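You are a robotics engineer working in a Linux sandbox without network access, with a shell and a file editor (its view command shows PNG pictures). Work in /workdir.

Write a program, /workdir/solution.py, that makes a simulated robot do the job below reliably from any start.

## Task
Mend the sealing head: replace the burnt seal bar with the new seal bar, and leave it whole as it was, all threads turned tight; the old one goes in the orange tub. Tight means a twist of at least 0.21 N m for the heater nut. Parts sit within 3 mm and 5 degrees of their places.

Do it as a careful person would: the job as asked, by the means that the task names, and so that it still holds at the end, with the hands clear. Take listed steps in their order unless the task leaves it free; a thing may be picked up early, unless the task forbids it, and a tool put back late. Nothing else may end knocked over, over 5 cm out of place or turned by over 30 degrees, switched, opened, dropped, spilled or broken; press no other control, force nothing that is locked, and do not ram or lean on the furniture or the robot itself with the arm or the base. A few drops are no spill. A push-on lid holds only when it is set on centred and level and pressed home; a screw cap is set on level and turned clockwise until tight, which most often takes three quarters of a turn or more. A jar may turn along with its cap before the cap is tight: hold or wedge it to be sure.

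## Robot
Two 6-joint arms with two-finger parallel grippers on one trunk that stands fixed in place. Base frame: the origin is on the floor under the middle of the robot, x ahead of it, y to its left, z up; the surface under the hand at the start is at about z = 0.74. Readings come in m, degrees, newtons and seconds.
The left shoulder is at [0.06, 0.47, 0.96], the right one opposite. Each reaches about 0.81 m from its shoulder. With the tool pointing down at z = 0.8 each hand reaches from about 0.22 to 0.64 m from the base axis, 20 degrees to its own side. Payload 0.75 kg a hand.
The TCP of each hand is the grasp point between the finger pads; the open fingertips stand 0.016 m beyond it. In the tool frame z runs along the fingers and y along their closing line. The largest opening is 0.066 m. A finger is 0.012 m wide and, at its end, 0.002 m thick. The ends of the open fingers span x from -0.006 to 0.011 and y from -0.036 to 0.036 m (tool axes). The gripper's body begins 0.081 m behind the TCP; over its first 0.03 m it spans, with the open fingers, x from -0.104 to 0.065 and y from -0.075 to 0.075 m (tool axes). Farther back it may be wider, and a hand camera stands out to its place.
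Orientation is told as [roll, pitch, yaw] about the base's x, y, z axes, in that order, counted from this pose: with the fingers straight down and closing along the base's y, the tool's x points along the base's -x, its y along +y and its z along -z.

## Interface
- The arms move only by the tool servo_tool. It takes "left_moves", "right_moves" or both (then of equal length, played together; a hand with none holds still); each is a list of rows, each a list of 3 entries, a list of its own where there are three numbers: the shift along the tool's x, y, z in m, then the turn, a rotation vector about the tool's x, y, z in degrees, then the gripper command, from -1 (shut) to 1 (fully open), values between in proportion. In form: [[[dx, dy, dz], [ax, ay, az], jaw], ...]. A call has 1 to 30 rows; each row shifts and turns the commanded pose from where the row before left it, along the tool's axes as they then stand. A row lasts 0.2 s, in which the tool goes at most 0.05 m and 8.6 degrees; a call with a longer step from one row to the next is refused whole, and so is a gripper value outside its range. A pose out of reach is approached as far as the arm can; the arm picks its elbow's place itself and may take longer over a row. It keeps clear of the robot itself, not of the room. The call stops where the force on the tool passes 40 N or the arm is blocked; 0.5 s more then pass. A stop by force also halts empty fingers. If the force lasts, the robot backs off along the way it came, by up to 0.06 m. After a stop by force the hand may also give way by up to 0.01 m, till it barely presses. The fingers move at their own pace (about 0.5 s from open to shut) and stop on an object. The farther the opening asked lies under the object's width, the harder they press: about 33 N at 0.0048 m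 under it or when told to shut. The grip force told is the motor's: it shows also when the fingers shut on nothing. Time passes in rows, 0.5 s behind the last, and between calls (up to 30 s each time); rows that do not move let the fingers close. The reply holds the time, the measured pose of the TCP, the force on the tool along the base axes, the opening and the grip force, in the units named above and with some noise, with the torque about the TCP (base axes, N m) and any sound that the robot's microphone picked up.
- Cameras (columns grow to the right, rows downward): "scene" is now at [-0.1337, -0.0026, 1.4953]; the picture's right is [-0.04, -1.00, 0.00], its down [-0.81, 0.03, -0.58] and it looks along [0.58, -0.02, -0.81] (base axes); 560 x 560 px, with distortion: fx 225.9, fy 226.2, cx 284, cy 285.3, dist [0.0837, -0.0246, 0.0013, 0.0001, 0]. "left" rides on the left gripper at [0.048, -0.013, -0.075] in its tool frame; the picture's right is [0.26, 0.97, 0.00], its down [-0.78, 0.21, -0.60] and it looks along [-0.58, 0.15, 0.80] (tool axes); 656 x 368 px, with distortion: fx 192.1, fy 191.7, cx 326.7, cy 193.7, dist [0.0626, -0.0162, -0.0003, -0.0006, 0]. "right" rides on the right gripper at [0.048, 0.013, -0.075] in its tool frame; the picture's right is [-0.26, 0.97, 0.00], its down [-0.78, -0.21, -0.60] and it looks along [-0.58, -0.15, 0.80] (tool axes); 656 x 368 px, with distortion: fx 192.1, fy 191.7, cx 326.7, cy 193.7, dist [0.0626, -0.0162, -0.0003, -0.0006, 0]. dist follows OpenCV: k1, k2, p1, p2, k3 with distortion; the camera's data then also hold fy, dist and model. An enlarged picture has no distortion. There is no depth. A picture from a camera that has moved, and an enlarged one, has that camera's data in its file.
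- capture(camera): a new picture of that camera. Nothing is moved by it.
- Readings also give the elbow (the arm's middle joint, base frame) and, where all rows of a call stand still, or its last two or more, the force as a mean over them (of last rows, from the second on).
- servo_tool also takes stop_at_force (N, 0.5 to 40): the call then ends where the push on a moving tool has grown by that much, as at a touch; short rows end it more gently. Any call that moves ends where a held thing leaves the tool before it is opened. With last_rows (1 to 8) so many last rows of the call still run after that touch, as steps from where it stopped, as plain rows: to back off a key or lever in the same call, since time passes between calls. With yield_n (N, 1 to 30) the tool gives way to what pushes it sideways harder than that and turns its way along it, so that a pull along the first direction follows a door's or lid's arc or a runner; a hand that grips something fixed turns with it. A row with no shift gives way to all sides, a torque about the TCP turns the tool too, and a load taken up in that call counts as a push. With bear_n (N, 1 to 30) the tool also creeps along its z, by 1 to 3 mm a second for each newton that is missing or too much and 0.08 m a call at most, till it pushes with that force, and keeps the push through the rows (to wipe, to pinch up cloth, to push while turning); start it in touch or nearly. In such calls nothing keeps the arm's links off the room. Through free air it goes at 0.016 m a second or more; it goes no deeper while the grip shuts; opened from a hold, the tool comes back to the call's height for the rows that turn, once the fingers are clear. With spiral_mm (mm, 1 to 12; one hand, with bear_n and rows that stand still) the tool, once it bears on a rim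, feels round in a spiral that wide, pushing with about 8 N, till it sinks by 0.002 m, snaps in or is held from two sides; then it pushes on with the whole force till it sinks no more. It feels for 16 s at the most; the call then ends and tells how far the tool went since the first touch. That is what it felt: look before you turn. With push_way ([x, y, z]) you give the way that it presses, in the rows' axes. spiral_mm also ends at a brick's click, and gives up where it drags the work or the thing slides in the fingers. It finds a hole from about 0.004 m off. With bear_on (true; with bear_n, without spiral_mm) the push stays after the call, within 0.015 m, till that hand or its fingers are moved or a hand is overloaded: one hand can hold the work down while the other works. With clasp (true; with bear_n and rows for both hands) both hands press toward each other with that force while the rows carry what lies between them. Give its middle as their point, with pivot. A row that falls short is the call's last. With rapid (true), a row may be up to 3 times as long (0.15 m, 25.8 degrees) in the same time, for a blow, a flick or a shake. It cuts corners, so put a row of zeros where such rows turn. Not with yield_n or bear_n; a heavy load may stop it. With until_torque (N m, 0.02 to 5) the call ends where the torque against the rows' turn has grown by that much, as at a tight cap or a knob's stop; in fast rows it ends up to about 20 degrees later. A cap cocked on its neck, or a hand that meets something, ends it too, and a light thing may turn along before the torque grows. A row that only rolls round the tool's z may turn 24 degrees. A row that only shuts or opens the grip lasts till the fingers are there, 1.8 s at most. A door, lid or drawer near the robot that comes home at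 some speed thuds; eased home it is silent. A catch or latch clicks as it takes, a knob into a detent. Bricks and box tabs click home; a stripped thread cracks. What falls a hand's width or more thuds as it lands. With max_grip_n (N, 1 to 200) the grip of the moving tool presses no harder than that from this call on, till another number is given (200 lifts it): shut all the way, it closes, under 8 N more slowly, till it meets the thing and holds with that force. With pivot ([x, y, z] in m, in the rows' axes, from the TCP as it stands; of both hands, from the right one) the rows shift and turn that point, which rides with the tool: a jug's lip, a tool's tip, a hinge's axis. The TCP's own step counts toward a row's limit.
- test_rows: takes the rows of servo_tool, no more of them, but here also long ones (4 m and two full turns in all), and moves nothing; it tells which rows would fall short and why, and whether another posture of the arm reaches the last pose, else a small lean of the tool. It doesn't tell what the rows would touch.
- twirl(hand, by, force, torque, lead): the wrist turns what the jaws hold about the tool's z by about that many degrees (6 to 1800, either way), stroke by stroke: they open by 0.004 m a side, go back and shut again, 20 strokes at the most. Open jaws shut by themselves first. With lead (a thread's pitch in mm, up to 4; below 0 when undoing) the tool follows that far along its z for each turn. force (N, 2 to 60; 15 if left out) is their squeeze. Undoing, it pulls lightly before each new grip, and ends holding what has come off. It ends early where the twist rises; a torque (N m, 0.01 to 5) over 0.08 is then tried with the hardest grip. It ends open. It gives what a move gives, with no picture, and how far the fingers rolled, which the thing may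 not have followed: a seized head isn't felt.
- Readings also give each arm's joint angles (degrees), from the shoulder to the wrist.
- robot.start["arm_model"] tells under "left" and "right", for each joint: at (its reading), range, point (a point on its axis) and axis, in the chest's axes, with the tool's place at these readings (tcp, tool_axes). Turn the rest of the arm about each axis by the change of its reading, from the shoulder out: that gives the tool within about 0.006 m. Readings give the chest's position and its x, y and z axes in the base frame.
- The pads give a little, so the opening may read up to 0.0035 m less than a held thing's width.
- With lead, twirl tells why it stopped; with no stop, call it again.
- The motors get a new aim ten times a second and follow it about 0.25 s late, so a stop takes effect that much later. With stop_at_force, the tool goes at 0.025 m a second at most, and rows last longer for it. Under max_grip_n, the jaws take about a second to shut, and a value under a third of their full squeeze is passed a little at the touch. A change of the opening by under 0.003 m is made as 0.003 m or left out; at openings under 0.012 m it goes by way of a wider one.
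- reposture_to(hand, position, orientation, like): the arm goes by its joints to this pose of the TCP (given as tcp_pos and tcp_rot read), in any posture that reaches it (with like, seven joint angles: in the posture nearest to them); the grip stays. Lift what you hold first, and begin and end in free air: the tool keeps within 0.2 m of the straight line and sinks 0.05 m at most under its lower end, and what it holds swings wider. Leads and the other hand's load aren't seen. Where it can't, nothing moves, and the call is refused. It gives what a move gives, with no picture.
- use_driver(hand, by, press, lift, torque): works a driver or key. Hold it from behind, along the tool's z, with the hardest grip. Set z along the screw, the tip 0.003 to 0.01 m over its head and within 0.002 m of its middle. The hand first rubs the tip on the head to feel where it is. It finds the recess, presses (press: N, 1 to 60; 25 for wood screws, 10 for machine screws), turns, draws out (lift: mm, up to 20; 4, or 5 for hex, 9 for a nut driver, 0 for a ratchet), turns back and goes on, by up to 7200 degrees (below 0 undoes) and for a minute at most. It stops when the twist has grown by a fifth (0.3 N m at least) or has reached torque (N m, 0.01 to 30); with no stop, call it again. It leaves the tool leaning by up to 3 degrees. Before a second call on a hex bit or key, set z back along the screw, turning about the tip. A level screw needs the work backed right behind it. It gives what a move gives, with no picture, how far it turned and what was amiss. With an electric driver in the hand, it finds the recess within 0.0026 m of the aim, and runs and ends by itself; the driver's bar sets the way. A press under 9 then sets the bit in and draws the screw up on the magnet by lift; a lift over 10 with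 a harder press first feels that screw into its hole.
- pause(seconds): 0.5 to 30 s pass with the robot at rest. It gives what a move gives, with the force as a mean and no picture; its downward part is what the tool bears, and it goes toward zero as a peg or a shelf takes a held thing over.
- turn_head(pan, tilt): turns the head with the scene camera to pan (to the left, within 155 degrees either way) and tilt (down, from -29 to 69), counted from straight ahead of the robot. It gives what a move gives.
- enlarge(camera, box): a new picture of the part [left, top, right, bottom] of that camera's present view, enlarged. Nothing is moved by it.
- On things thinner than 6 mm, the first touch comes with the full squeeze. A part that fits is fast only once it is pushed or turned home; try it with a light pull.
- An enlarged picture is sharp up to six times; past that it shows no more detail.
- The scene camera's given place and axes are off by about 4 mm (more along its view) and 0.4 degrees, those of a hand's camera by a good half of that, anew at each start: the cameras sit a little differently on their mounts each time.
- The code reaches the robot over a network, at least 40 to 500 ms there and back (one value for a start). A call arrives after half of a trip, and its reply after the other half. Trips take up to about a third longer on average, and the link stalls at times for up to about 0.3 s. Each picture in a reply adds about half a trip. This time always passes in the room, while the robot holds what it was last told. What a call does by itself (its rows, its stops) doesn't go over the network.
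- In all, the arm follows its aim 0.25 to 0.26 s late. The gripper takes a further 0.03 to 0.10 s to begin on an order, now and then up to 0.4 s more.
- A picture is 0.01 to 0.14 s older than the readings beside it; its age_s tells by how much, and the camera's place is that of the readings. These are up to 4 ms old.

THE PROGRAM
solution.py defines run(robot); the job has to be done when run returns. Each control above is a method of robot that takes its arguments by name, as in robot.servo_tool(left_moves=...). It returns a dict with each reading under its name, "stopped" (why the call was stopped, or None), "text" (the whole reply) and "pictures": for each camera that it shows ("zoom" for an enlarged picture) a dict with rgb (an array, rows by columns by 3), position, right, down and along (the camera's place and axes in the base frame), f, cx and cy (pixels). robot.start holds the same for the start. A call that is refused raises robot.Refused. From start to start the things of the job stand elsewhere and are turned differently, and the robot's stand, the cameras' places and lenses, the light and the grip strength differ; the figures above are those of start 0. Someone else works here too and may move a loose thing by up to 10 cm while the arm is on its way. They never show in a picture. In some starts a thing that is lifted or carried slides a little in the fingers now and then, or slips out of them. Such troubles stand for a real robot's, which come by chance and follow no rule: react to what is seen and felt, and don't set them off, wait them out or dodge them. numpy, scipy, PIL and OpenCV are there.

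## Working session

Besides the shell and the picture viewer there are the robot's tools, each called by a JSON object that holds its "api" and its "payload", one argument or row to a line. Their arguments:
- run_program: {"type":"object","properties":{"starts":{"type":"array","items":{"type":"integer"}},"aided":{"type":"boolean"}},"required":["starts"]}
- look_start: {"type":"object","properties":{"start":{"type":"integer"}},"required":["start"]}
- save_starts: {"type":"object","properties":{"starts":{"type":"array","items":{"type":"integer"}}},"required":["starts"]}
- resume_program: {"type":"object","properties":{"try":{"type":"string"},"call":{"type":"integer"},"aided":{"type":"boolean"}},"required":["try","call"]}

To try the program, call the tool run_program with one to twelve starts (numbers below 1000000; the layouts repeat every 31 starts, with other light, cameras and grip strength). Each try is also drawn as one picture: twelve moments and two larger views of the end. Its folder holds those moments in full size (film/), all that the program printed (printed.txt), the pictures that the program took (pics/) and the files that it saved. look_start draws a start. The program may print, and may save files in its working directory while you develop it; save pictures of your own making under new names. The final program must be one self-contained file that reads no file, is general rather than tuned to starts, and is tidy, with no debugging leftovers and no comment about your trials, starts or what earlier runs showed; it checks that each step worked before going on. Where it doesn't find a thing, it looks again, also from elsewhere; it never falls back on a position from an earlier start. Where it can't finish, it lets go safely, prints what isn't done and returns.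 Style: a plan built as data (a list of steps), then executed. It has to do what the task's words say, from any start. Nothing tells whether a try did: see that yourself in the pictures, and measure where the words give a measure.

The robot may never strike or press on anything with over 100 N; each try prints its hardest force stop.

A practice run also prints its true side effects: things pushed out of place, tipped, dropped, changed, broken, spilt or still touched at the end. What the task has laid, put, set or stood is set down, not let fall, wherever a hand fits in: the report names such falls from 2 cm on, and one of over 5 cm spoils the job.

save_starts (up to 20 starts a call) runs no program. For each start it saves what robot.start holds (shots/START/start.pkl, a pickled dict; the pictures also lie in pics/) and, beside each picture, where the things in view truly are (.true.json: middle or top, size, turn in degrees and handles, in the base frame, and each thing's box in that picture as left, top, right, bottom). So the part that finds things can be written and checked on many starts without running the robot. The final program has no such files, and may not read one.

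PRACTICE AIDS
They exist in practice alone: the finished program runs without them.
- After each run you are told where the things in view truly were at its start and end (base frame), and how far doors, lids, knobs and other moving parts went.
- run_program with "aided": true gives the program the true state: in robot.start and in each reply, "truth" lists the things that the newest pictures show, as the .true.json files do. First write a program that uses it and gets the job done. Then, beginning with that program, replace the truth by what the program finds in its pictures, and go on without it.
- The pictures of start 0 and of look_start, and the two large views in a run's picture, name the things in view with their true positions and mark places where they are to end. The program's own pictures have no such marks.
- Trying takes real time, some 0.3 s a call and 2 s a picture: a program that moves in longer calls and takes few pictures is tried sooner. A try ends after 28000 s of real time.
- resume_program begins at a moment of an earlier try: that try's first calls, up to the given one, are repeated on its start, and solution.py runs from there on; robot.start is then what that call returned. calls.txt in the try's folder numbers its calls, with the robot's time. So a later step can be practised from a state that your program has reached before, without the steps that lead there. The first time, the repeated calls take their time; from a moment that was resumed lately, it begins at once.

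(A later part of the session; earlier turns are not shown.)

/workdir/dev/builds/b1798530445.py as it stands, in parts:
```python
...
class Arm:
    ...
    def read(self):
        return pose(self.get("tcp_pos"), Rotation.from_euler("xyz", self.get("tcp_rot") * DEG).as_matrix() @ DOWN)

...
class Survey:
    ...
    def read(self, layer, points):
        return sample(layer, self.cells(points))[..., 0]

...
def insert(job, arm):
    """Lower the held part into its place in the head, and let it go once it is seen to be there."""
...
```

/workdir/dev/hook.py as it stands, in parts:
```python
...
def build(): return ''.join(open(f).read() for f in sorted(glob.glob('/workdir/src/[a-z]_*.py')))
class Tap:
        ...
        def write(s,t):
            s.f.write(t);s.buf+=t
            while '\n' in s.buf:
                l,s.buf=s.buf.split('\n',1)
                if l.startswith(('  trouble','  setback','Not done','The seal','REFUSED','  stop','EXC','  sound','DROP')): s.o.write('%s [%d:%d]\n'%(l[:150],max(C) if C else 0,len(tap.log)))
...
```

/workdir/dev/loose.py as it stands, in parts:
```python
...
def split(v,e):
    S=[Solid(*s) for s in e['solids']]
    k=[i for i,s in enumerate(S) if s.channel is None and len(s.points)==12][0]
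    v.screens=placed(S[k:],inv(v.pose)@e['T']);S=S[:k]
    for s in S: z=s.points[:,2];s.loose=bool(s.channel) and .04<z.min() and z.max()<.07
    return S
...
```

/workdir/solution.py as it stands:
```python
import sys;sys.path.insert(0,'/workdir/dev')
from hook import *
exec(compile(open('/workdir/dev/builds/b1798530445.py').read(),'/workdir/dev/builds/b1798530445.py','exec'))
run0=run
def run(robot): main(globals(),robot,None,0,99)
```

{"api": "run_program", "payload": {
  "starts": [129,130,132,138,139,140,141,142],
  "aided": true
}}

```text
start 129: the program ran to its end; ended at 1167 s after 701 calls; force stops 0; side effects: none; picture: runs/052_start129/film.png
truly, at the start (base frame, m): head carrier middle [0.333, -0.092, 0.778], turned -105.0 degrees; new seal bar middle [0.455, 0.197, 0.758], turned -35.0 degrees; heater block middle [0.333, -0.092, 0.795], turned -105.0 degrees; heater nut middle [0.347, -0.04, 0.809], turned -105.0 degrees; heater nut middle [0.319, -0.144, 0.809], turned -105.0 degrees; burnt seal bar middle [0.333, -0.092, 0.772], turned -105.0 degrees; orange tub top [0.341, -0.306, 0.743], turned -101.0 degrees; orange tub middle [0.341, -0.306, 0.757], turned -101.0 degrees; repair kit board middle [0.371, 0.329, 0.744], turned -86.0 degrees; leaflet middle [0.686, 0.056, 0.873], turned -90.0 degrees
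truly, at the end (base frame, m): head carrier middle [0.33, -0.091, 0.778], turned -104.0 degrees; new seal bar middle [0.331, -0.092, 0.772], turned -104.0 degrees; heater block middle [0.331, -0.092, 0.795], turned -104.0 degrees; heater nut middle [0.344, -0.039, 0.809], turned -131.0 degrees; heater nut middle [0.317, -0.144, 0.809], turned -49.0 degrees; burnt seal bar middle [0.343, -0.303, 0.754], turned -101.0 degrees; orange tub top [0.341, -0.305, 0.743], turned -101.0 degrees; orange tub middle [0.341, -0.305, 0.757], turned -101.0 degrees; repair kit board middle [0.371, 0.329, 0.744], turned -86.0 degrees; air filter middle [0.66, 0.41, 0.747], turned 96.0 degrees
The sealing head is mended. [21:701]
calls 701 real 1768

start 130: the program ran to its end; ended at 1134 s after 773 calls; force stops 0; side effects: none; picture: runs/052_start130/film.png
truly, at the start (base frame, m): head carrier middle [0.446, -0.087, 0.778], turned -100.0 degrees; new seal bar middle [0.31, 0.138, 0.756], turned -101.0 degrees; heater block middle [0.446, -0.087, 0.795], turned -100.0 degrees; heater nut middle [0.456, -0.034, 0.809], turned -100.0 degrees; heater nut middle [0.437, -0.14, 0.809], turned -100.0 degrees; burnt seal bar middle [0.446, -0.087, 0.772], turned -100.0 degrees; orange tub top [0.41, -0.324, 0.743], turned -66.0 degrees; orange tub middle [0.41, -0.324, 0.757], turned -66.0 degrees; repair kit board middle [0.396, 0.29, 0.744], turned -90.0 degrees; leaflet middle [0.722, 0.001, 0.873], turned -98.0 degrees
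truly, at the end (base frame, m): head carrier middle [0.449, -0.087, 0.778], turned -100.0 degrees; new seal bar middle [0.45, -0.086, 0.772], turned -100.0 degrees; heater block middle [0.449, -0.086, 0.795], turned -99.0 degrees; heater nut middle [0.458, -0.034, 0.809], turned -133.0 degrees; heater nut middle [0.44, -0.14, 0.809], turned 14.0 degrees; burnt seal bar middle [0.412, -0.325, 0.754], turned 114.0 degrees; orange tub top [0.41, -0.324, 0.743], turned -66.0 degrees; orange tub middle [0.41, -0.324, 0.757], turned -66.0 degrees; repair kit board middle [0.396, 0.29, 0.744], turned -90.0 degrees
The sealing head is mended. [21:773]
calls 773 real 1796

start 132: the program ran to its end; ended at 1204 s after 716 calls; force stops 0; side effects: none; picture: runs/052_start132/film.png
truly, at the start (base frame, m): head carrier middle [0.351, -0.045, 0.778], turned -70.0 degrees; new seal bar middle [0.362, 0.273, 0.758], turned -49.0 degrees; heater block middle [0.351, -0.045, 0.795], turned -70.0 degrees; heater nut middle [0.332, 0.005, 0.809], turned -70.0 degrees; heater nut middle [0.37, -0.096, 0.809], turned -70.0 degrees; burnt seal bar middle [0.351, -0.045, 0.772], turned -70.0 degrees; orange tub top [0.42, -0.304, 0.743], turned -55.0 degrees; orange tub middle [0.42, -0.304, 0.757], turned -55.0 degrees; repair kit board middle [0.426, 0.268, 0.744], turned -85.0 degrees; leaflet middle [0.722, -0.029, 0.873], turned -88.0 degrees
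truly, at the end (base frame, m): head carrier middle [0.345, -0.043, 0.778], turned -69.0 degrees; new seal bar middle [0.345, -0.043, 0.772], turned -69.0 degrees; heater block middle [0.345, -0.043, 0.795], turned -69.0 degrees; heater nut middle [0.325, 0.008, 0.809], turned -121.0 degrees; heater nut middle [0.365, -0.093, 0.809], turned -70.0 degrees; burnt seal bar middle [0.426, -0.302, 0.754], turned 125.0 degrees; orange tub top [0.421, -0.304, 0.743], turned -55.0 degrees; orange tub middle [0.421, -0.304, 0.757], turned -55.0 degrees; repair kit board middle [0.426, 0.268, 0.744], turned -85.0 degrees
The sealing head is mended. [21:716]
calls 716 real 1812

start 138: the program ran to its end; ended at 1167 s after 774 calls; force stops 0; side effects: none; picture: runs/052_start138/film.png
truly, at the start (base frame, m): head carrier middle [0.437, -0.098, 0.778], turned -121.0 degrees; new seal bar middle [0.442, 0.158, 0.758], turned -51.0 degrees; heater block middle [0.437, -0.098, 0.795], turned -121.0 degrees; heater nut middle [0.465, -0.052, 0.809], turned -121.0 degrees; heater nut middle [0.41, -0.145, 0.809], turned -121.0 degrees; burnt seal bar middle [0.437, -0.098, 0.772], turned -121.0 degrees; orange tub top [0.393, -0.321, 0.743], turned -116.0 degrees; orange tub middle [0.393, -0.321, 0.757], turned -116.0 degrees; repair kit board middle [0.397, 0.284, 0.744], turned -91.0 degrees; leaflet middle [0.664, 0.003, 0.873], turned -86.0 degrees
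truly, at the end (base frame, m): head carrier middle [0.434, -0.094, 0.778], turned -121.0 degrees; new seal bar middle [0.434, -0.094, 0.772], turned -121.0 degrees; heater block middle [0.434, -0.093, 0.795], turned -121.0 degrees; heater nut middle [0.461, -0.047, 0.809], turned -129.0 degrees; heater nut middle [0.406, -0.14, 0.809], turned 121.0 degrees; burnt seal bar middle [0.392, -0.322, 0.754], turned -116.0 degrees; orange tub top [0.393, -0.321, 0.743], turned -116.0 degrees; orange tub middle [0.393, -0.321, 0.757], turned -116.0 degrees; repair kit board middle [0.397, 0.284, 0.744], turned -91.0 degrees; air filter middle [0.66, 0.36, 0.747], turned 96.0 degrees
  trouble: the heater block does not go in [10:347]
The sealing head is mended. [21:774]
calls 774 real 1812

start 139: the program ran to its end; ended at 1054 s after 703 calls; force stops 0; side effects: none; picture: runs/052_start139/film.png
truly, at the start (base frame, m): head carrier middle [0.344, -0.022, 0.778], turned -90.0 degrees; new seal bar middle [0.332, 0.24, 0.758], turned 30.0 degrees; heater block middle [0.344, -0.022, 0.795], turned -90.0 degrees; heater nut middle [0.345, 0.032, 0.809], turned -90.0 degrees; heater nut middle [0.344, -0.076, 0.809], turned -90.0 degrees; burnt seal bar middle [0.344, -0.022, 0.772], turned -90.0 degrees; orange tub top [0.431, -0.289, 0.743], turned -56.0 degrees; repair kit board middle [0.429, 0.317, 0.744], turned -88.0 degrees; orange tub middle [0.431, -0.289, 0.757], turned -56.0 degrees; leaflet middle [0.724, 0.016, 0.873], turned -92.0 degrees
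truly, at the end (base frame, m): head carrier middle [0.335, -0.008, 0.778], turned -83.0 degrees; new seal bar middle [0.335, -0.008, 0.772], turned -83.0 degrees; heater block middle [0.336, -0.009, 0.795], turned -83.0 degrees; heater nut middle [0.329, 0.046, 0.809], turned 109.0 degrees; heater nut middle [0.342, -0.062, 0.809], turned 25.0 degrees; burnt seal bar middle [0.432, -0.291, 0.754], turned 125.0 degrees; orange tub top [0.431, -0.289, 0.743], turned -56.0 degrees; repair kit board middle [0.429, 0.317, 0.744], turned -88.0 degrees; orange tub middle [0.431, -0.289, 0.757], turned -56.0 degrees
  stop 208 stopped in row 1 (right hand): the held thing left the tool; the commanded pose is now the measured one [6:207]
  trouble: the right arm was stopped on its way [6:208]
The sealing head is mended. [21:703]
calls 703 real 1755

start 140: the program ran to its end; ended at 1118 s after 711 calls; force stops 0; side effects: none; picture: runs/052_start140/film.png
truly, at the start (base frame, m): head carrier middle [0.446, 0.045, 0.778], turned -59.0 degrees; new seal bar middle [0.311, 0.196, 0.75], turned 144.0 degrees; heater block middle [0.446, 0.045, 0.795], turned -59.0 degrees; heater nut middle [0.418, 0.091, 0.809], turned -59.0 degrees; heater nut middle [0.474, -0.002, 0.809], turned -59.0 degrees; burnt seal bar middle [0.446, 0.045, 0.772], turned -59.0 degrees; orange tub top [0.394, -0.216, 0.743], turned -114.0 degrees; orange tub middle [0.394, -0.216, 0.757], turned -114.0 degrees; repair kit board middle [0.444, 0.446, 0.744], turned -82.0 degrees
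truly, at the end (base frame, m): head carrier middle [0.45, 0.045, 0.778], turned -59.0 degrees; new seal bar middle [0.45, 0.045, 0.772], turned 121.0 degrees; heater block middle [0.449, 0.045, 0.795], turned -59.0 degrees; heater nut middle [0.422, 0.091, 0.809], turned -129.0 degrees; heater nut middle [0.478, -0.002, 0.809], turned -85.0 degrees; burnt seal bar middle [0.397, -0.211, 0.754], turned -114.0 degrees; orange tub top [0.394, -0.216, 0.743], turned -114.0 degrees; repair kit board middle [0.444, 0.446, 0.744], turned -82.0 degrees; orange tub middle [0.394, -0.216, 0.757], turned -114.0 degrees
  trouble: the heater block is not where it was [10:319]
The sealing head is mended. [21:711]
calls 711 real 1795

start 141: the program ran to its end; ended at 1213 s after 776 calls; force stops 0; side effects: none; picture: runs/052_start141/film.png
truly, at the start (base frame, m): head carrier middle [0.349, -0.087, 0.778], turned -57.0 degrees; new seal bar middle [0.541, 0.017, 0.75], turned 175.0 degrees; heater block middle [0.349, -0.087, 0.795], turned -57.0 degrees; heater nut middle [0.32, -0.042, 0.809], turned -57.0 degrees; heater nut middle [0.379, -0.132, 0.809], turned -57.0 degrees; burnt seal bar middle [0.349, -0.087, 0.772], turned -57.0 degrees; orange tub top [0.468, -0.319, 0.743], turned -111.0 degrees; repair kit board middle [0.413, 0.254, 0.744], turned -87.0 degrees; orange tub middle [0.468, -0.319, 0.757], turned -111.0 degrees; leaflet middle [0.742, -0.026, 0.873], turned -97.0 degrees
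truly, at the end (base frame, m): head carrier middle [0.345, -0.088, 0.778], turned -56.0 degrees; new seal bar middle [0.345, -0.088, 0.772], turned 124.0 degrees; heater block middle [0.345, -0.088, 0.795], turned -56.0 degrees; heater nut middle [0.315, -0.043, 0.809], turned 103.0 degrees; heater nut middle [0.375, -0.133, 0.809], turned -102.0 degrees; burnt seal bar middle [0.469, -0.317, 0.754], turned -110.0 degrees; orange tub top [0.468, -0.319, 0.743], turned -111.0 degrees; repair kit board middle [0.413, 0.254, 0.744], turned -87.0 degrees; orange tub middle [0.468, -0.319, 0.757], turned -111.0 degrees
truly, parts that move: heat sealer arm turns from 0 (shut) to 22 (open) degrees: -0 at the start, -0 to -0 on the way, -0 at the end
The sealing head is mended. [21:776]
calls 776 real 1813

start 142: the program ran to its end; ended at 1371 s after 854 calls; force stops 0; side effects: none; picture: runs/052_start142/film.png
truly, at the start (base frame, m): head carrier middle [0.433, -0.076, 0.778], turned -122.0 degrees; new seal bar middle [0.308, 0.221, 0.758], turned -110.0 degrees; heater block middle [0.433, -0.076, 0.795], turned -122.0 degrees; heater nut middle [0.462, -0.03, 0.809], turned -122.0 degrees; heater nut middle [0.404, -0.122, 0.809], turned -122.0 degrees; burnt seal bar middle [0.433, -0.076, 0.772], turned -122.0 degrees; orange tub top [0.42, -0.324, 0.743], turned -62.0 degrees; orange tub middle [0.42, -0.324, 0.757], turned -62.0 degrees; repair kit board middle [0.43, 0.281, 0.744], turned -98.0 degrees; leaflet middle [0.742, -0.055, 0.873], turned -75.0 degrees
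truly, at the end (base frame, m): head carrier middle [0.428, -0.071, 0.778], turned -122.0 degrees; new seal bar middle [0.428, -0.071, 0.772], turned -122.0 degrees; heater block middle [0.428, -0.071, 0.795], turned -122.0 degrees; heater nut middle [0.457, -0.025, 0.809], turned -150.0 degrees; heater nut middle [0.399, -0.116, 0.809], turned 121.0 degrees; burnt seal bar middle [0.423, -0.324, 0.754], turned 118.0 degrees; orange tub top [0.42, -0.324, 0.743], turned -62.0 degrees; orange tub middle [0.42, -0.324, 0.757], turned -62.0 degrees; repair kit board middle [0.43, 0.281, 0.744], turned -98.0 degrees
  trouble: the new bar is not where it was [9:313]
  trouble: the head is not yet at its place [21:830]
The sealing head is mended. [21:854]
calls 854 real 2059
```

View /workdir/runs/052_start139/film.png

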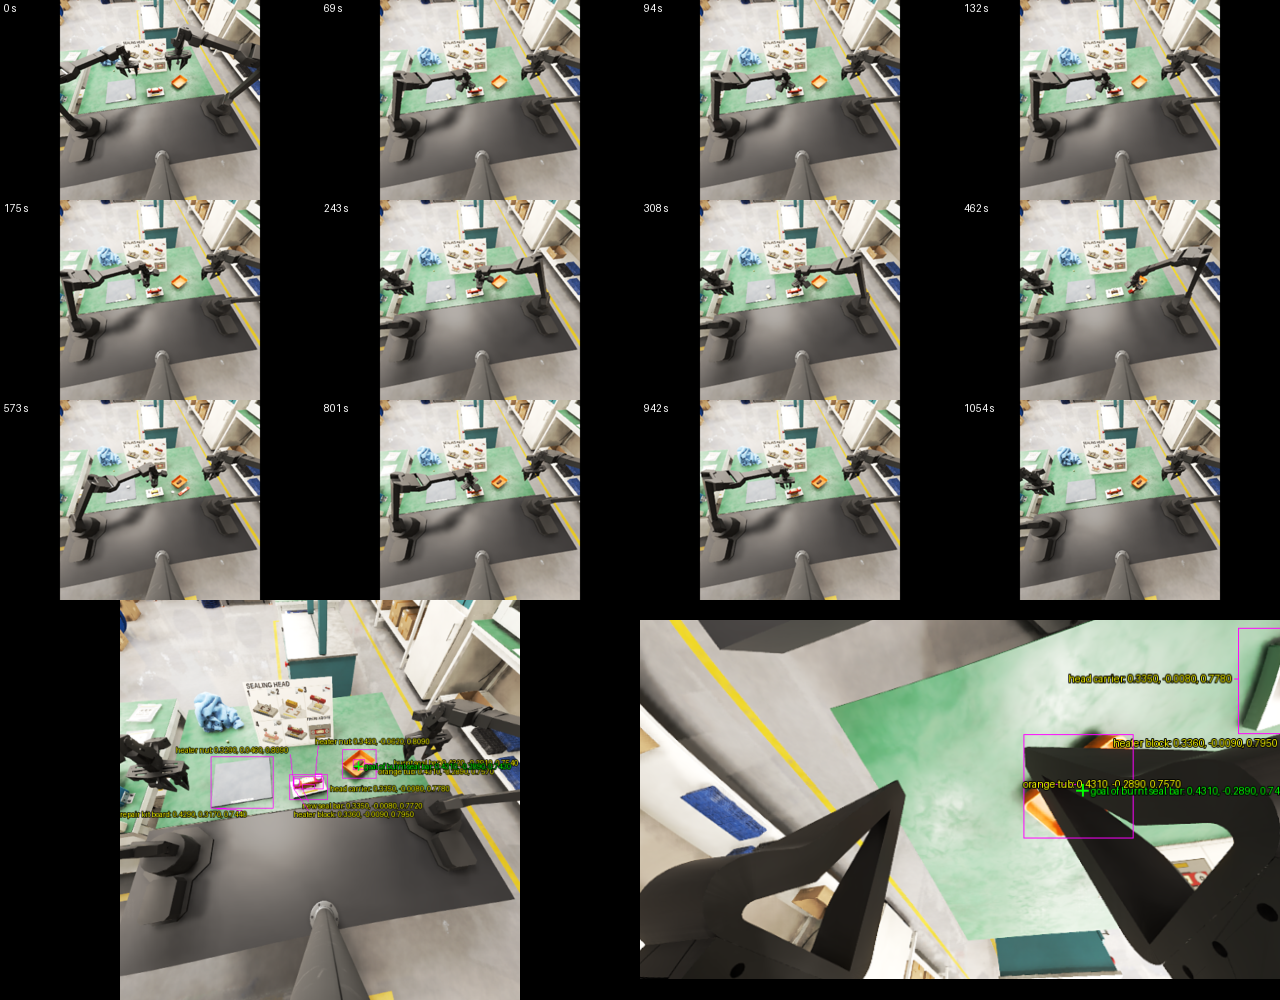

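```bash
cd /workdir; for s in 138 139 142; do echo == $s; grep -n -B14 -A4 "trouble: the \(heater block does\|right arm was\|head is not yet\)" runs/052_start$s/trace.txt | cut -c1-170; done
```

```text
== 138
288-  332 r st [ 429. -183.  781.] e [ 0.7  1.2 -0.2  0.2 -0.2  0.1] F [2. 1. 2.] w 0.0475
289-  333 r mv [ 428. -184.  758.] e [-1.   0.2 -2.4 -0.1  0.2  0.1] F [-3. -3.  2.] w 0.0475
290-  336 r st [ 428. -184.  760.] e [-0.2  0.3 -0.2 -0.6  0.5 -0.1] F [ 1. -1.  2.] w 0.0475
291-  338 r mv [ 428. -184.  779.] e [-0.5 -0.3 -4.2 -0.3  0.3  0. ] F [ 0.  0. -6.] w 0.0295
292-  339 r mv [ 428. -184.  782.] e [ 0.3  0.4 -1.3  0.2 -0.1 -0. ] F [ 3.  2. -6.] w 0.0295
293-  340 load 0.72 [ 0.5 -1.   0.2] [-0.   0.1  0. ]
294-      held [ 0.4 -1.  21. ] tilt 0.8
295-  342 r mv [277.  41. 855.] e [ 2.  -1.7 -1.2 -0.2  0.2 -0.4] F [ 0. -1. -6.] w 0.0295
296-  343 see head 0.72 [-0.2 -1.6 -0.4] [0.  0.1 0.3]
297-  344 r mv [303.  -2. 856.] e [ 4.4 -2.1  0.  -0.3 -0.1 -0.3] F [ 1.  1. -6.] w 0.0295
298-  345 see head 0.72 [-0.6 -0.5  0.4] [-0.1 -0.2 -0.5]
299-  346 r mv [348.   2. 845.] e [ 1.6 -0.8  0.4 -0.1 -0.  -0.3] F [ -6. -10.  -2.] w 0.0295
300-  347 load 0.75 [-2.   0.9  7.1] [0.  0.9 0.1]
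301-      held [-1.3 -0.1 28.1] tilt 1.8
302:  trouble: the heater block does not go in
303-  348 r mv [348.   0. 856.] e [ 0.1 -1.7 -1.7 -0.3  0.3 -0.1] F [-1. -0. -7.] w 0.0295
304-  350 r mv [ 267. -178.  788.] e [ 1.4  2.  -1.2  0.2 -0.1 -0.3] F [ 3.  6. -4.] w 0.0295
305-  351 load 0.67 [ 0.5 -0.2 -0.4] [0.  0.3 0. ]
306-      held [-0.7 -0.3 27.8] tilt 2.1
== 139
151-  192 r mv [ 282. -439.  949.] e [ 2.   1.  -1.3 -0.2  0.3  0.4] F [ 6.  1. -0.] w 0.0382
152-  195 locate head [(1.15, [340, -12]), (1.01, [340, -12])] [348. -14. 740.]
153-  195 locate tub [(0.95, [428, -284]), (0.86, [428, -284]), (0.71, [428, -284])] [ 428. -284.  740.]
154-  196 r mv [353. -68. 897.] e [ 0.4 -0.4 -0.2 -0.   0.1  0. ] F [-6. -9. -2.] w 0.0382
155-  197 see head 0.62 [-4.5  0.2 -0.7] [0.7 0.3 0.2]
156-  198 r mv [347. -66. 857.] e [-0.9 -0.5  0.1 -0.2  0.3  0.3] F [1. 3. 2.] w 0.0382
157-  199 see head 0.69 [ 1.5 -0.  -0.1] [ 0.1  0.  -0.1]
158-  200 r mv [348. -68. 848.] e [-0.  -0.6  0.  -0.2  0.   0. ] F [1. 3. 3.] w 0.0382
159-  200 r st [348. -68. 848.] e [-0.  -0.6  0.  -0.2  0.   0. ] F [1. 3. 3.] w 0.0382
160-  201 r mv [349. -68. 828.] e [ 1.3 -0.2  0.5 -0.3 -0.  -0.1] F [1. 2. 3.] w 0.0382
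161-  205 r st [348. -67. 826.] e [ 0.2  0.5 -1.1 -0.2 -0.1  0. ] F [3. 2. 1.] w 0.0382
162-  207 r mv! [348. -66. 843.] e [-0.1  1.5  1.7  0.3 -0.1 -0. ] F [ 3.  5. -4.] w 0.0281
163-  stop 208 stopped in row 1 (right hand): the held thing left the tool; the commanded pose is now the measured one
164-  208 r mv [349. -65. 849.] e [ 0.5  1.1  0.6  0.3 -0.1  0. ] F [0. 2. 1.] w 0.0
165:  trouble: the right arm was stopped on its way
166-  211 anchor right True
167-  212 r mv [348. -65. 875.] e [-0.6 -0.4  4.5  0.2 -0.1 -0.4] F [-1. -1. -5.] w 0.01
168-  213 r mv [ 279. -440.  952.] e [-0.6 -0.4  1.6  0.3 -0.3 -0.5] F [ 6.  2. -1.] w 0.01
169-  216 locate head [(1.08, [340, -12]), (0.96, [340, -12])] [344. -14. 740.]
== 142
655-  810 see head 0.82 [-1.5 -2.4  0.1] [ 0.   0.2 -0. ]
656-  811 r mv [349.   0. 844.] e [ 0.5  1.7  1.9 -0.   0.1  0. ] F [-1.  1.  2.] w 0.0389
657-  812 see head 0.72 [ 1.  -0.2  0.6] [ 0.2 -0.5 -0.1]
658-  813 r mv [348.   1. 826.] e [-0.7  0.3  0.3  0.3 -0.1  0.2] F [2. 1. 3.] w 0.0389
659-  813 r st [348.   1. 826.] e [-0.7  0.3  0.3  0.3 -0.1  0.2] F [2. 1. 3.] w 0.0389
660-  814 r mv [346.  -2. 802.] e [-2.2 -2.5 -2.6 -0.6  0.5  0.2] F [-5. -9.  1.] w 0.0389
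661-  819 r st [349.   1. 807.] e [ 1.   0.1  1.8 -0.2 -0.2 -0. ] F [ 0. -2. -3.] w 0.0389
662-  821 r mv! [403. -38. 807.] e [-34.   31.1  -0.6   0.9   0.4   2.2] F [-16.  17.  -1.] w 0.0296
663-  824 r mv [403. -41. 852.] e [-0.  -1.4 -4.7 -0.5 -0.1 -0.4] F [ 0.  0. -5.] w 0.0394
664-  825 see head 0.76 [ 0.4  1.1 -0.9] [-0.1  0.2 -1. ]
665-  826 r mv [402. -43. 868.] e [-0.3 -0.5 -1.5 -0.1  0.1  0. ] F [ 1.  0. -3.] w 0.0394
666-  827 r mv [ 277. -440.  950.] e [-3.1 -0.4 -0.4 -0.4 -0.1  0.4] F [ 6.  1. -1.] w 0.0394
667-  830 locate head [(1.11, [396, -44]), (1.0, [396, -44])] [401. -39. 740.]
668-  830 locate tub [(0.91, [414, -320]), (0.83, [414, -320])] [ 424. -321.  739.]
669:  trouble: the head is not yet at its place
670-  833 locate head [(1.1, [396, -44]), (1.01, [396, -44])] [401. -39. 740.]
671-  833 locate tub [(0.94, [414, -321]), (0.82, [414, -320])] [ 424. -321.  739.]
672-  834 r mv [402. -41. 892.] e [ 1.1 -2.3  0.3  0.2  0.2 -0. ] F [ -7. -10.  -2.] w 0.0394
673-  835 see head 0.81 [-0.4  0.  -0. ] [ 0.   0.2 -0. ]
```

```bash
cd /workdir; cp -r src /tmp/src_052; python3 -c "import sys;sys.path.insert(0,'dev');from hook import build;open('solution.py','w').write(build())"
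cat > dev/lint.py <<'E'
import ast,collections,re,sys
s=open('/workdir/solution.py').read();t=ast.parse(s)
print('lines',s.count('\n'),'long',[i+1 for i,l in enumerate(s.split('\n')) if len(l)>120],'trailing',[i+1 for i,l in enumerate(s.split('\n')) if l!=l.rstrip()])
use=collections.Counter()
for n in ast.walk(t):
    if isinstance(n,ast.Name) and isinstance(n.ctx,ast.Load): use[n.id]+=1
    if isinstance(n,ast.Attribute) and isinstance(n.ctx,ast.Load): use[n.attr]+=1
for n in ast.walk(t):
    if isinstance(n,(ast.FunctionDef,ast.ClassDef)) and not use[n.name] and not n.name.startswith('__'): print('unused def',n.name)
    if isinstance(n,ast.Name) and isinstance(n.ctx,ast.Store) and not use[n.id] and n.id!='_': print('unused name',n.id,n.lineno)
    if isinstance(n,ast.Attribute) and isinstance(n.ctx,ast.Store) and not use[n.attr]: print('unused attr',n.attr,n.lineno)
    if isinstance(n,ast.alias) and not use[n.asname or n.name]: print('unused import',n.name)
    if isinstance(n,ast.FunctionDef):
        loc={x.id for x in ast.walk(n) if isinstance(x,ast.Name) and isinstance(x.ctx,ast.Load)}
        for a in n.args.args:
            if a.arg not in loc and a.arg!='self': print('unused arg',n.name,a.arg)
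        for x in ast.walk(n):
            if isinstance(x,ast.Name) and isinstance(x.ctx,ast.Store) and x.id not in loc and x.id!='_': print('unused local',n.name,x.id)
print('words',re.findall(r'(?i)\b(truth|open\(|pickle|trial|debug|todo|start \d+|runs?/)',s))
E
python3 dev/lint.py; cp solution.py /tmp/solution_053.py
```

```text
lines 1797 long [] trailing []
unused arg gold light
unused arg scarlet light
words []
```

{"api": "run_program", "payload": {
  "starts": [143,144,145,146,147,148,149,150,151,152]
}}

```text
start 143: the program ran to its end; ended at 1198 s after 738 calls; force stops 0; side effects: none; picture: runs/053_start143/film.png
truly, at the start (base frame, m): head carrier middle [0.395, -0.084, 0.778], turned -72.0 degrees; new seal bar middle [0.521, 0.098, 0.75], turned 4.0 degrees; heater block middle [0.395, -0.084, 0.795], turned -72.0 degrees; heater nut middle [0.378, -0.033, 0.809], turned -72.0 degrees; heater nut middle [0.412, -0.136, 0.809], turned -72.0 degrees; burnt seal bar middle [0.395, -0.084, 0.772], turned -72.0 degrees; orange tub top [0.39, -0.331, 0.743], turned -68.0 degrees; orange tub middle [0.39, -0.331, 0.757], turned -68.0 degrees; repair kit board middle [0.394, 0.292, 0.744], turned -93.0 degrees; leaflet middle [0.686, -0.05, 0.873], turned -94.0 degrees
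truly, at the end (base frame, m): head carrier middle [0.39, -0.08, 0.778], turned -71.0 degrees; new seal bar middle [0.391, -0.081, 0.772], turned -72.0 degrees; heater block middle [0.391, -0.08, 0.795], turned -71.0 degrees; heater nut middle [0.373, -0.029, 0.809], turned -121.0 degrees; heater nut middle [0.408, -0.131, 0.809], turned -73.0 degrees; burnt seal bar middle [0.389, -0.329, 0.754], turned -67.0 degrees; orange tub top [0.39, -0.331, 0.743], turned -68.0 degrees; orange tub middle [0.39, -0.331, 0.757], turned -68.0 degrees; repair kit board middle [0.394, 0.292, 0.744], turned -93.0 degrees; air filter middle [0.66, 0.36, 0.747], turned 96.0 degrees
measure the hand cameras
clear the workplace
draw the head between the arms
undo the left nut
take off the left nut
undo the right nut
take off the right nut
lift off the heater block
put the burnt bar in the tub
lay in the new bar
set the heater block back
see that the block lies flat
set the right nut on its stud
run the right nut down
set the left nut on its stud
run the left nut down
level the heater block
tighten the right nut
tighten the left nut
try both nuts once more
see that the block still lies flat
push the head back to its place
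The sealing head is mended.

start 144: the program ran to its end; ended at 1196 s after 733 calls; force stops 0; side effects: none; picture: runs/053_start144/film.png
truly, at the start (base frame, m): head carrier middle [0.332, 0.098, 0.778], turned -113.0 degrees; new seal bar middle [0.338, 0.302, 0.758], turned -87.0 degrees; heater block middle [0.332, 0.098, 0.795], turned -113.0 degrees; heater nut middle [0.353, 0.148, 0.809], turned -113.0 degrees; heater nut middle [0.311, 0.048, 0.809], turned -113.0 degrees; burnt seal bar middle [0.332, 0.098, 0.772], turned -113.0 degrees; orange tub top [0.357, -0.216, 0.743], turned -90.0 degrees; orange tub middle [0.357, -0.216, 0.757], turned -90.0 degrees; repair kit board middle [0.372, 0.386, 0.744], turned -96.0 degrees; leaflet middle [0.67, 0.093, 0.873], turned -91.0 degrees
truly, at the end (base frame, m): head carrier middle [0.332, 0.099, 0.778], turned -113.0 degrees; new seal bar middle [0.331, 0.1, 0.772], turned -113.0 degrees; heater block middle [0.332, 0.1, 0.795], turned -113.0 degrees; heater nut middle [0.353, 0.149, 0.809], turned -129.0 degrees; heater nut middle [0.31, 0.05, 0.809], turned 117.0 degrees; burnt seal bar middle [0.356, -0.213, 0.754], turned -90.0 degrees; orange tub top [0.357, -0.216, 0.743], turned -90.0 degrees; repair kit board middle [0.372, 0.386, 0.744], turned -96.0 degrees; orange tub middle [0.357, -0.216, 0.757], turned -90.0 degrees; air filter middle [0.66, 0.46, 0.747], turned 96.0 degrees
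measure the hand cameras
clear the workplace
draw the head between the arms
undo the left nut
take off the left nut
undo the right nut
take off the right nut
lift off the heater block
put the burnt bar in the tub
lay in the new bar
set the heater block back
see that the block lies flat
set the right nut on its stud
run the right nut down
set the left nut on its stud
run the left nut down
level the heater block
tighten the right nut
tighten the left nut
try both nuts once more
see that the block still lies flat
push the head back to its place
The sealing head is mended.

start 145: the program ran to its end; ended at 1262 s after 752 calls; force stops 0; side effects: none; picture: runs/053_start145/film.png
truly, at the start (base frame, m): head carrier middle [0.378, -0.119, 0.778], turned -158.0 degrees; new seal bar middle [0.299, 0.241, 0.758], turned 43.0 degrees; heater block middle [0.378, -0.119, 0.795], turned -158.0 degrees; heater nut middle [0.428, -0.099, 0.809], turned -158.0 degrees; heater nut middle [0.328, -0.139, 0.809], turned -158.0 degrees; burnt seal bar middle [0.378, -0.119, 0.772], turned -158.0 degrees; orange tub top [0.442, -0.32, 0.743], turned -80.0 degrees; orange tub middle [0.442, -0.32, 0.757], turned -80.0 degrees; repair kit board middle [0.405, 0.295, 0.744], turned -92.0 degrees; leaflet middle [0.719, -0.042, 0.873], turned -98.0 degrees
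truly, at the end (base frame, m): head carrier middle [0.376, -0.115, 0.778], turned -158.0 degrees; new seal bar middle [0.376, -0.115, 0.772], turned 22.0 degrees; heater block middle [0.376, -0.116, 0.795], turned -158.0 degrees; heater nut middle [0.426, -0.095, 0.809], turned 44.0 degrees; heater nut middle [0.326, -0.135, 0.809], turned 136.0 degrees; burnt seal bar middle [0.445, -0.318, 0.754], turned -80.0 degrees; orange tub top [0.442, -0.32, 0.743], turned -80.0 degrees; orange tub middle [0.442, -0.32, 0.757], turned -80.0 degrees; repair kit board middle [0.405, 0.295, 0.744], turned -92.0 degrees
measure the hand cameras
clear the workplace
draw the head between the arms
undo the left nut
take off the left nut
undo the right nut
take off the right nut
lift off the heater block
put the burnt bar in the tub
lay in the new bar
  trouble: the new bar is not where it was
set the heater block back
see that the block lies flat
set the right nut on its stud
run the right nut down
set the left nut on its stud
run the left nut down
level the heater block
tighten the right nut
tighten the left nut
try both nuts once more
see that the block still lies flat
push the head back to its place
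The sealing head is mended.

start 146: the program ran to its end; ended at 1423 s after 807 calls; force stops 0; side effects: none; picture: runs/053_start146/film.png
truly, at the start (base frame, m): head carrier middle [0.472, 0.113, 0.778], turned -101.0 degrees; new seal bar middle [0.315, 0.451, 0.758], turned -143.0 degrees; heater block middle [0.472, 0.113, 0.795], turned -101.0 degrees; heater nut middle [0.483, 0.166, 0.809], turned -101.0 degrees; heater nut middle [0.461, 0.061, 0.809], turned -101.0 degrees; burnt seal bar middle [0.472, 0.113, 0.772], turned -101.0 degrees; orange tub top [0.409, -0.161, 0.743], turned -72.0 degrees; repair kit board middle [0.378, 0.42, 0.744], turned -94.0 degrees; orange tub middle [0.409, -0.161, 0.757], turned -72.0 degrees; air filter middle [0.66, 0.51, 0.747], turned 96.0 degrees; leaflet middle [0.704, 0.122, 0.873], turned -90.0 degrees
truly, at the end (base frame, m): head carrier middle [0.472, 0.112, 0.778], turned -101.0 degrees; new seal bar middle [0.472, 0.112, 0.772], turned 79.0 degrees; heater block middle [0.472, 0.112, 0.795], turned -101.0 degrees; heater nut middle [0.482, 0.165, 0.809], turned -121.0 degrees; heater nut middle [0.462, 0.058, 0.809], turned 27.0 degrees; burnt seal bar middle [0.409, -0.159, 0.754], turned -72.0 degrees; orange tub top [0.409, -0.161, 0.743], turned -72.0 degrees; repair kit board middle [0.378, 0.42, 0.744], turned -94.0 degrees; orange tub middle [0.409, -0.161, 0.757], turned -72.0 degrees; air filter middle [0.66, 0.51, 0.747], turned 96.0 degrees
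measure the hand cameras
clear the workplace
draw the head between the arms
undo the left nut
take off the left nut
undo the right nut
take off the right nut
lift off the heater block
put the burnt bar in the tub
lay in the new bar
  trouble: the new bar does not go in
set the heater block back
see that the block lies flat
set the right nut on its stud
  trouble: the right arm was stopped on its way
run the right nut down
set the left nut on its stud
run the left nut down
level the heater block
tighten the right nut
tighten the left nut
try both nuts once more
see that the block still lies flat
push the head back to its place
The sealing head is mended.

start 147: the program ran to its end; ended at 1397 s after 836 calls; force stops 0; side effects: none; picture: runs/053_start147/film.png
truly, at the start (base frame, m): head carrier middle [0.431, -0.125, 0.778], turned -83.0 degrees; new seal bar middle [0.463, 0.203, 0.758], turned 10.0 degrees; heater block middle [0.431, -0.125, 0.795], turned -83.0 degrees; heater nut middle [0.425, -0.072, 0.809], turned -83.0 degrees; heater nut middle [0.437, -0.179, 0.809], turned -83.0 degrees; burnt seal bar middle [0.431, -0.125, 0.772], turned -83.0 degrees; orange tub top [0.475, -0.311, 0.743], turned -94.0 degrees; orange tub middle [0.475, -0.311, 0.757], turned -94.0 degrees; repair kit board middle [0.496, 0.299, 0.744], turned -96.0 degrees
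truly, at the end (base frame, m): head carrier middle [0.424, -0.118, 0.778], turned -83.0 degrees; new seal bar middle [0.424, -0.117, 0.772], turned -83.0 degrees; heater block middle [0.424, -0.118, 0.795], turned -83.0 degrees; heater nut middle [0.416, -0.064, 0.809], turned -151.0 degrees; heater nut middle [0.431, -0.171, 0.809], turned 17.0 degrees; burnt seal bar middle [0.479, -0.309, 0.754], turned -93.0 degrees; orange tub top [0.475, -0.311, 0.743], turned -94.0 degrees; orange tub middle [0.475, -0.311, 0.757], turned -94.0 degrees; repair kit board middle [0.496, 0.299, 0.744], turned -96.0 degrees
truly, parts that move: heat sealer arm turns from 0 (shut) to 22 (open) degrees: -0 at the start, -0 to -0 on the way, -0 at the end
measure the hand cameras
clear the workplace
draw the head between the arms
undo the left nut
take off the left nut
undo the right nut
take off the right nut
lift off the heater block
put the burnt bar in the tub
  trouble: the right arm was stopped on its way
  trouble: the right arm was stopped on its way
lay in the new bar
  trouble: the new bar is not where it was
set the heater block back
see that the block lies flat
set the right nut on its stud
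  trouble: the right arm was stopped on its way
run the right nut down
set the left nut on its stud
run the left nut down
level the heater block
tighten the right nut
tighten the left nut
try both nuts once more
see that the block still lies flat
push the head back to its place
The sealing head is mended.

start 148: the program ran to its end; ended at 1188 s after 767 calls; force stops 0; side effects: none; picture: runs/053_start148/film.png
truly, at the start (base frame, m): head carrier middle [0.362, -0.058, 0.778], turned -116.0 degrees; new seal bar middle [0.425, 0.205, 0.758], turned 20.0 degrees; heater block middle [0.362, -0.058, 0.795], turned -116.0 degrees; heater nut middle [0.386, -0.01, 0.809], turned -116.0 degrees; heater nut middle [0.338, -0.107, 0.809], turned -116.0 degrees; burnt seal bar middle [0.362, -0.058, 0.772], turned -116.0 degrees; orange tub top [0.36, -0.296, 0.743], turned -83.0 degrees; orange tub middle [0.36, -0.296, 0.757], turned -83.0 degrees; repair kit board middle [0.386, 0.275, 0.744], turned -101.0 degrees
truly, at the end (base frame, m): head carrier middle [0.358, -0.055, 0.778], turned -115.0 degrees; new seal bar middle [0.359, -0.055, 0.772], turned -115.0 degrees; heater block middle [0.358, -0.055, 0.795], turned -116.0 degrees; heater nut middle [0.382, -0.007, 0.809], turned -145.0 degrees; heater nut middle [0.335, -0.104, 0.809], turned -15.0 degrees; burnt seal bar middle [0.362, -0.294, 0.754], turned -83.0 degrees; orange tub top [0.36, -0.296, 0.743], turned -83.0 degrees; orange tub middle [0.36, -0.296, 0.757], turned -83.0 degrees; repair kit board middle [0.386, 0.275, 0.744], turned -101.0 degrees; heat sealer arm middle [0.325, 0.864, 0.947], turned to -0.0 degrees (shut 0.0, open 22.0); air filter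 middle [0.66, 0.36, 0.747], turned 96.0 degrees
truly, parts that move: heat sealer arm turns from 0 (shut) to 22 (open) degrees: -0 at the start, -0 to -0 on the way, -0 at the end
measure the hand cameras
clear the workplace
draw the head between the arms
undo the left nut
take off the left nut
undo the right nut
take off the right nut
lift off the heater block
put the burnt bar in the tub
lay in the new bar
  trouble: the new bar is not where it was
set the heater block back
see that the block lies flat
set the right nut on its stud
  trouble: the right arm was stopped on its way
run the right nut down
set the left nut on its stud
run the left nut down
level the heater block
tighten the right nut
tighten the left nut
try both nuts once more
see that the block still lies flat
push the head back to its place
The sealing head is mended.

start 149: the program ran to its end; ended at 2741 s after 597 calls; force stops 0; side effects: none; picture: runs/053_start149/film.png
truly, at the start (base frame, m): head carrier middle [0.417, -0.08, 0.778], turned -77.0 degrees; new seal bar middle [0.356, 0.185, 0.757], turned -144.0 degrees; heater block middle [0.417, -0.08, 0.795], turned -77.0 degrees; heater nut middle [0.405, -0.027, 0.809], turned -77.0 degrees; heater nut middle [0.43, -0.132, 0.809], turned -77.0 degrees; burnt seal bar middle [0.417, -0.08, 0.772], turned -77.0 degrees; orange tub top [0.465, -0.277, 0.743], turned -80.0 degrees; orange tub middle [0.465, -0.277, 0.757], turned -80.0 degrees; repair kit board middle [0.496, 0.301, 0.744], turned -92.0 degrees
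truly, at the end (base frame, m): head carrier middle [0.417, -0.08, 0.778], turned -77.0 degrees; new seal bar middle [0.356, 0.185, 0.757], turned -144.0 degrees; heater block middle [0.418, -0.079, 0.795], turned -77.0 degrees; heater nut middle [0.405, -0.027, 0.809], turned -77.0 degrees; heater nut middle [0.43, -0.132, 0.809], turned -77.0 degrees; burnt seal bar middle [0.417, -0.08, 0.772], turned -77.0 degrees; orange tub top [0.465, -0.277, 0.743], turned -80.0 degrees; orange tub middle [0.465, -0.277, 0.757], turned -80.0 degrees; repair kit board middle [0.496, 0.301, 0.744], turned -92.0 degrees
measure the hand cameras
clear the workplace
  trouble: the new bar is not where it was
  trouble: the new bar is not to be seen
  trouble: the new bar is not between the fingers
  trouble: the new bar is not where it was
  trouble: the new bar is not where it was
  trouble: the new bar is not between the fingers
  trouble: the new bar is not where it was
  trouble: the new bar is not between the fingers
  trouble: the new bar is not where it was
Not done: clear the workplace; draw the head between the arms; undo the left nut; take off the left nut; undo the right nut; take off the right nut; lift off the heater block; put the burnt bar in the tub; lay in the new bar; set the heater block back; see that the block lies flat; set the right nut on its stud; run the right nut down; set the left nut on its stud; run the left nut down; level the heater block; tighten the right nut; tighten the left nut; try both nuts once more; see that the block still lies flat; push the head back to its place

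start 150: the program ran to its end; ended at 1397 s after 577 calls; force stops 0; side effects: none; picture: runs/053_start150/film.png
truly, at the start (base frame, m): head carrier middle [0.375, -0.001, 0.778], turned -115.0 degrees; new seal bar middle [0.504, 0.11, 0.75], turned 114.0 degrees; heater block middle [0.375, -0.001, 0.795], turned -115.0 degrees; heater nut middle [0.398, 0.048, 0.809], turned -115.0 degrees; heater nut middle [0.352, -0.05, 0.809], turned -115.0 degrees; burnt seal bar middle [0.375, -0.001, 0.772], turned -115.0 degrees; orange tub top [0.34, -0.251, 0.743], turned -64.0 degrees; orange tub middle [0.34, -0.251, 0.757], turned -64.0 degrees; repair kit board middle [0.387, 0.338, 0.744], turned -91.0 degrees
truly, at the end (base frame, m): head carrier middle [0.352, -0.005, 0.778], turned -113.0 degrees; new seal bar middle [0.504, 0.11, 0.75], turned 114.0 degrees; heater block middle [0.475, -0.361, 0.753], turned -150.0 degrees; heater nut middle [0.363, 0.253, 0.757], turned 21.0 degrees; heater nut middle [0.457, -0.191, 0.749], turned -62.0 degrees; burnt seal bar middle [0.343, -0.249, 0.754], turned -64.0 degrees; orange tub top [0.34, -0.251, 0.743], turned -64.0 degrees; repair kit board middle [0.387, 0.338, 0.744], turned -91.0 degrees; orange tub middle [0.34, -0.251, 0.757], turned -64.0 degrees
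measure the hand cameras
clear the workplace
draw the head between the arms
undo the left nut
take off the left nut
undo the right nut
take off the right nut
lift off the heater block
put the burnt bar in the tub
lay in the new bar
  trouble: the new bar is not where it was
  trouble: the fingers have met something
  trouble: the new bar is not between the fingers
  trouble: the new bar is not between the fingers
  trouble: the new bar is not between the fingers
  trouble: the new bar is not between the fingers
  trouble: the new bar is not between the fingers
  trouble: the new bar is not between the fingers
  trouble: the new bar is not between the fingers
  trouble: the new bar is not between the fingers
  trouble: the new bar is not between the fingers
  trouble: the new bar is not between the fingers
Not done: lay in the new bar; set the heater block back; see that the block lies flat; set the right nut on its stud; run the right nut down; set the left nut on its stud; run the left nut down; level the heater block; tighten the right nut; tighten the left nut; try both nuts once more; see that the block still lies flat; push the head back to its place

start 151: the program ran to its end; ended at 1223 s after 776 calls; force stops 0; side effects: none; picture: runs/053_start151/film.png
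truly, at the start (base frame, m): head carrier middle [0.452, 0.064, 0.778], turned -71.0 degrees; new seal bar middle [0.622, 0.103, 0.75], turned -148.0 degrees; heater block middle [0.452, 0.064, 0.795], turned -71.0 degrees; heater nut middle [0.435, 0.116, 0.809], turned -71.0 degrees; heater nut middle [0.47, 0.013, 0.809], turned -71.0 degrees; burnt seal bar middle [0.452, 0.064, 0.772], turned -71.0 degrees; orange tub top [0.513, -0.223, 0.743], turned -106.0 degrees; orange tub middle [0.513, -0.223, 0.757], turned -106.0 degrees; repair kit board middle [0.495, 0.4, 0.744], turned -90.0 degrees
truly, at the end (base frame, m): head carrier middle [0.453, 0.06, 0.778], turned -72.0 degrees; new seal bar middle [0.453, 0.061, 0.772], turned 108.0 degrees; heater block middle [0.453, 0.061, 0.795], turned -72.0 degrees; heater nut middle [0.436, 0.112, 0.809], turned -107.0 degrees; heater nut middle [0.47, 0.009, 0.809], turned -42.0 degrees; burnt seal bar middle [0.514, -0.223, 0.754], turned -106.0 degrees; orange tub top [0.513, -0.223, 0.743], turned -106.0 degrees; repair kit board middle [0.495, 0.4, 0.744], turned -90.0 degrees; orange tub middle [0.513, -0.223, 0.757], turned -106.0 degrees
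measure the hand cameras
clear the workplace
draw the head between the arms
undo the left nut
take off the left nut
undo the right nut
take off the right nut
lift off the heater block
put the burnt bar in the tub
lay in the new bar
set the heater block back
see that the block lies flat
set the right nut on its stud
run the right nut down
set the left nut on its stud
  trouble: the left nut does not go in
run the left nut down
level the heater block
tighten the right nut
tighten the left nut
try both nuts once more
see that the block still lies flat
push the head back to its place
The sealing head is mended.

start 152: the program ran to its end; ended at 1219 s after 797 calls; force stops 0; side effects: none; picture: runs/053_start152/film.png
truly, at the start (base frame, m): head carrier middle [0.517, -0.125, 0.778], turned -128.0 degrees; new seal bar middle [0.56, 0.128, 0.75], turned 34.0 degrees; heater block middle [0.517, -0.125, 0.795], turned -128.0 degrees; heater nut middle [0.551, -0.083, 0.809], turned -128.0 degrees; heater nut middle [0.484, -0.167, 0.809], turned -128.0 degrees; burnt seal bar middle [0.517, -0.125, 0.772], turned -128.0 degrees; orange tub top [0.454, -0.329, 0.743], turned -90.0 degrees; orange tub middle [0.454, -0.329, 0.757], turned -90.0 degrees; repair kit board middle [0.465, 0.299, 0.744], turned -80.0 degrees
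truly, at the end (base frame, m): head carrier middle [0.519, -0.126, 0.778], turned -129.0 degrees; new seal bar middle [0.52, -0.126, 0.772], turned -129.0 degrees; heater block middle [0.519, -0.125, 0.795], turned -129.0 degrees; heater nut middle [0.553, -0.084, 0.809], turned 149.0 degrees; heater nut middle [0.485, -0.168, 0.809], turned 113.0 degrees; burnt seal bar middle [0.456, -0.329, 0.754], turned -89.0 degrees; orange tub top [0.454, -0.329, 0.743], turned -90.0 degrees; orange tub middle [0.454, -0.329, 0.757], turned -90.0 degrees; repair kit board middle [0.465, 0.299, 0.744], turned -80.0 degrees
truly, parts that move: heat sealer arm turns from 0 (shut) to 22 (open) degrees: -0 at the start, -0 to -0 on the way, -0 at the end
measure the hand cameras
clear the workplace
draw the head between the arms
undo the left nut
take off the left nut
undo the right nut
take off the right nut
lift off the heater block
put the burnt bar in the tub
lay in the new bar
set the heater block back
see that the block lies flat
set the right nut on its stud
run the right nut down
set the left nut on its stud
run the left nut down
level the heater block
tighten the right nut
tighten the left nut
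try both nuts once more
see that the block still lies flat
push the head back to its place
The sealing head is mended.
```

```bash
cd /workdir; ls runs/053_start149 runs/053_start149/pics | head -40; head -40 runs/053_start149/calls.txt | cut -c1-200
```

```text
runs/053_start149:
calls.txt
film
film.png
pics
printed.txt
solution.py

runs/053_start149/pics:
000_left.json
000_left.png
000_right.json
000_right.png
000_scene.json
000_scene.png
003_zoom.json
003_zoom.png
007_zoom.json
007_zoom.png
008_zoom.json
008_zoom.png
009_zoom.json
009_zoom.png
010_zoom.json
010_zoom.png
013_zoom.json
013_zoom.png
016_zoom.json
016_zoom.png
018_zoom.json
018_zoom.png
019_zoom.json
019_zoom.png
023_zoom.json
023_zoom.png
026_zoom.json
026_zoom.png
028_zoom.json
028_zoom.png
032_zoom.json
1 0.8 s reposture_to
2 3.5 s servo_tool
3 3.6 s enlarge
4 5.6 s reposture_to
5 7.6 s servo_tool
6 7.7 s enlarge
7 8.9 s enlarge
8 9.1 s enlarge
9 9.2 s enlarge
10 43.5 s servo_tool
11 43.6 s enlarge
12 45.2 s servo_tool
13 48.5 s servo_tool
14 48.6 s enlarge
15 48.7 s enlarge
16 48.9 s enlarge
17 61.7 s servo_tool
18 66.1 s servo_tool
19 66.2 s enlarge
20 68.1 s servo_tool
21 68.2 s enlarge
22 70.2 s servo_tool
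23 70.4 s enlarge
24 101.2 s servo_tool
25 104.5 s servo_tool
26 104.7 s enlarge
27 106.9 s servo_tool
28 107.0 s enlarge
29 109.2 s servo_tool
30 109.3 s enlarge
31 145.9 s servo_tool
32 146.7 s servo_tool
33 147.6 s servo_tool
34 151.9 s servo_tool
35 152.1 s enlarge
36 155.4 s servo_tool
37 155.5 s enlarge
38 157.6 s enlarge
39 160.9 s servo_tool
40 161.0 s enlarge
```

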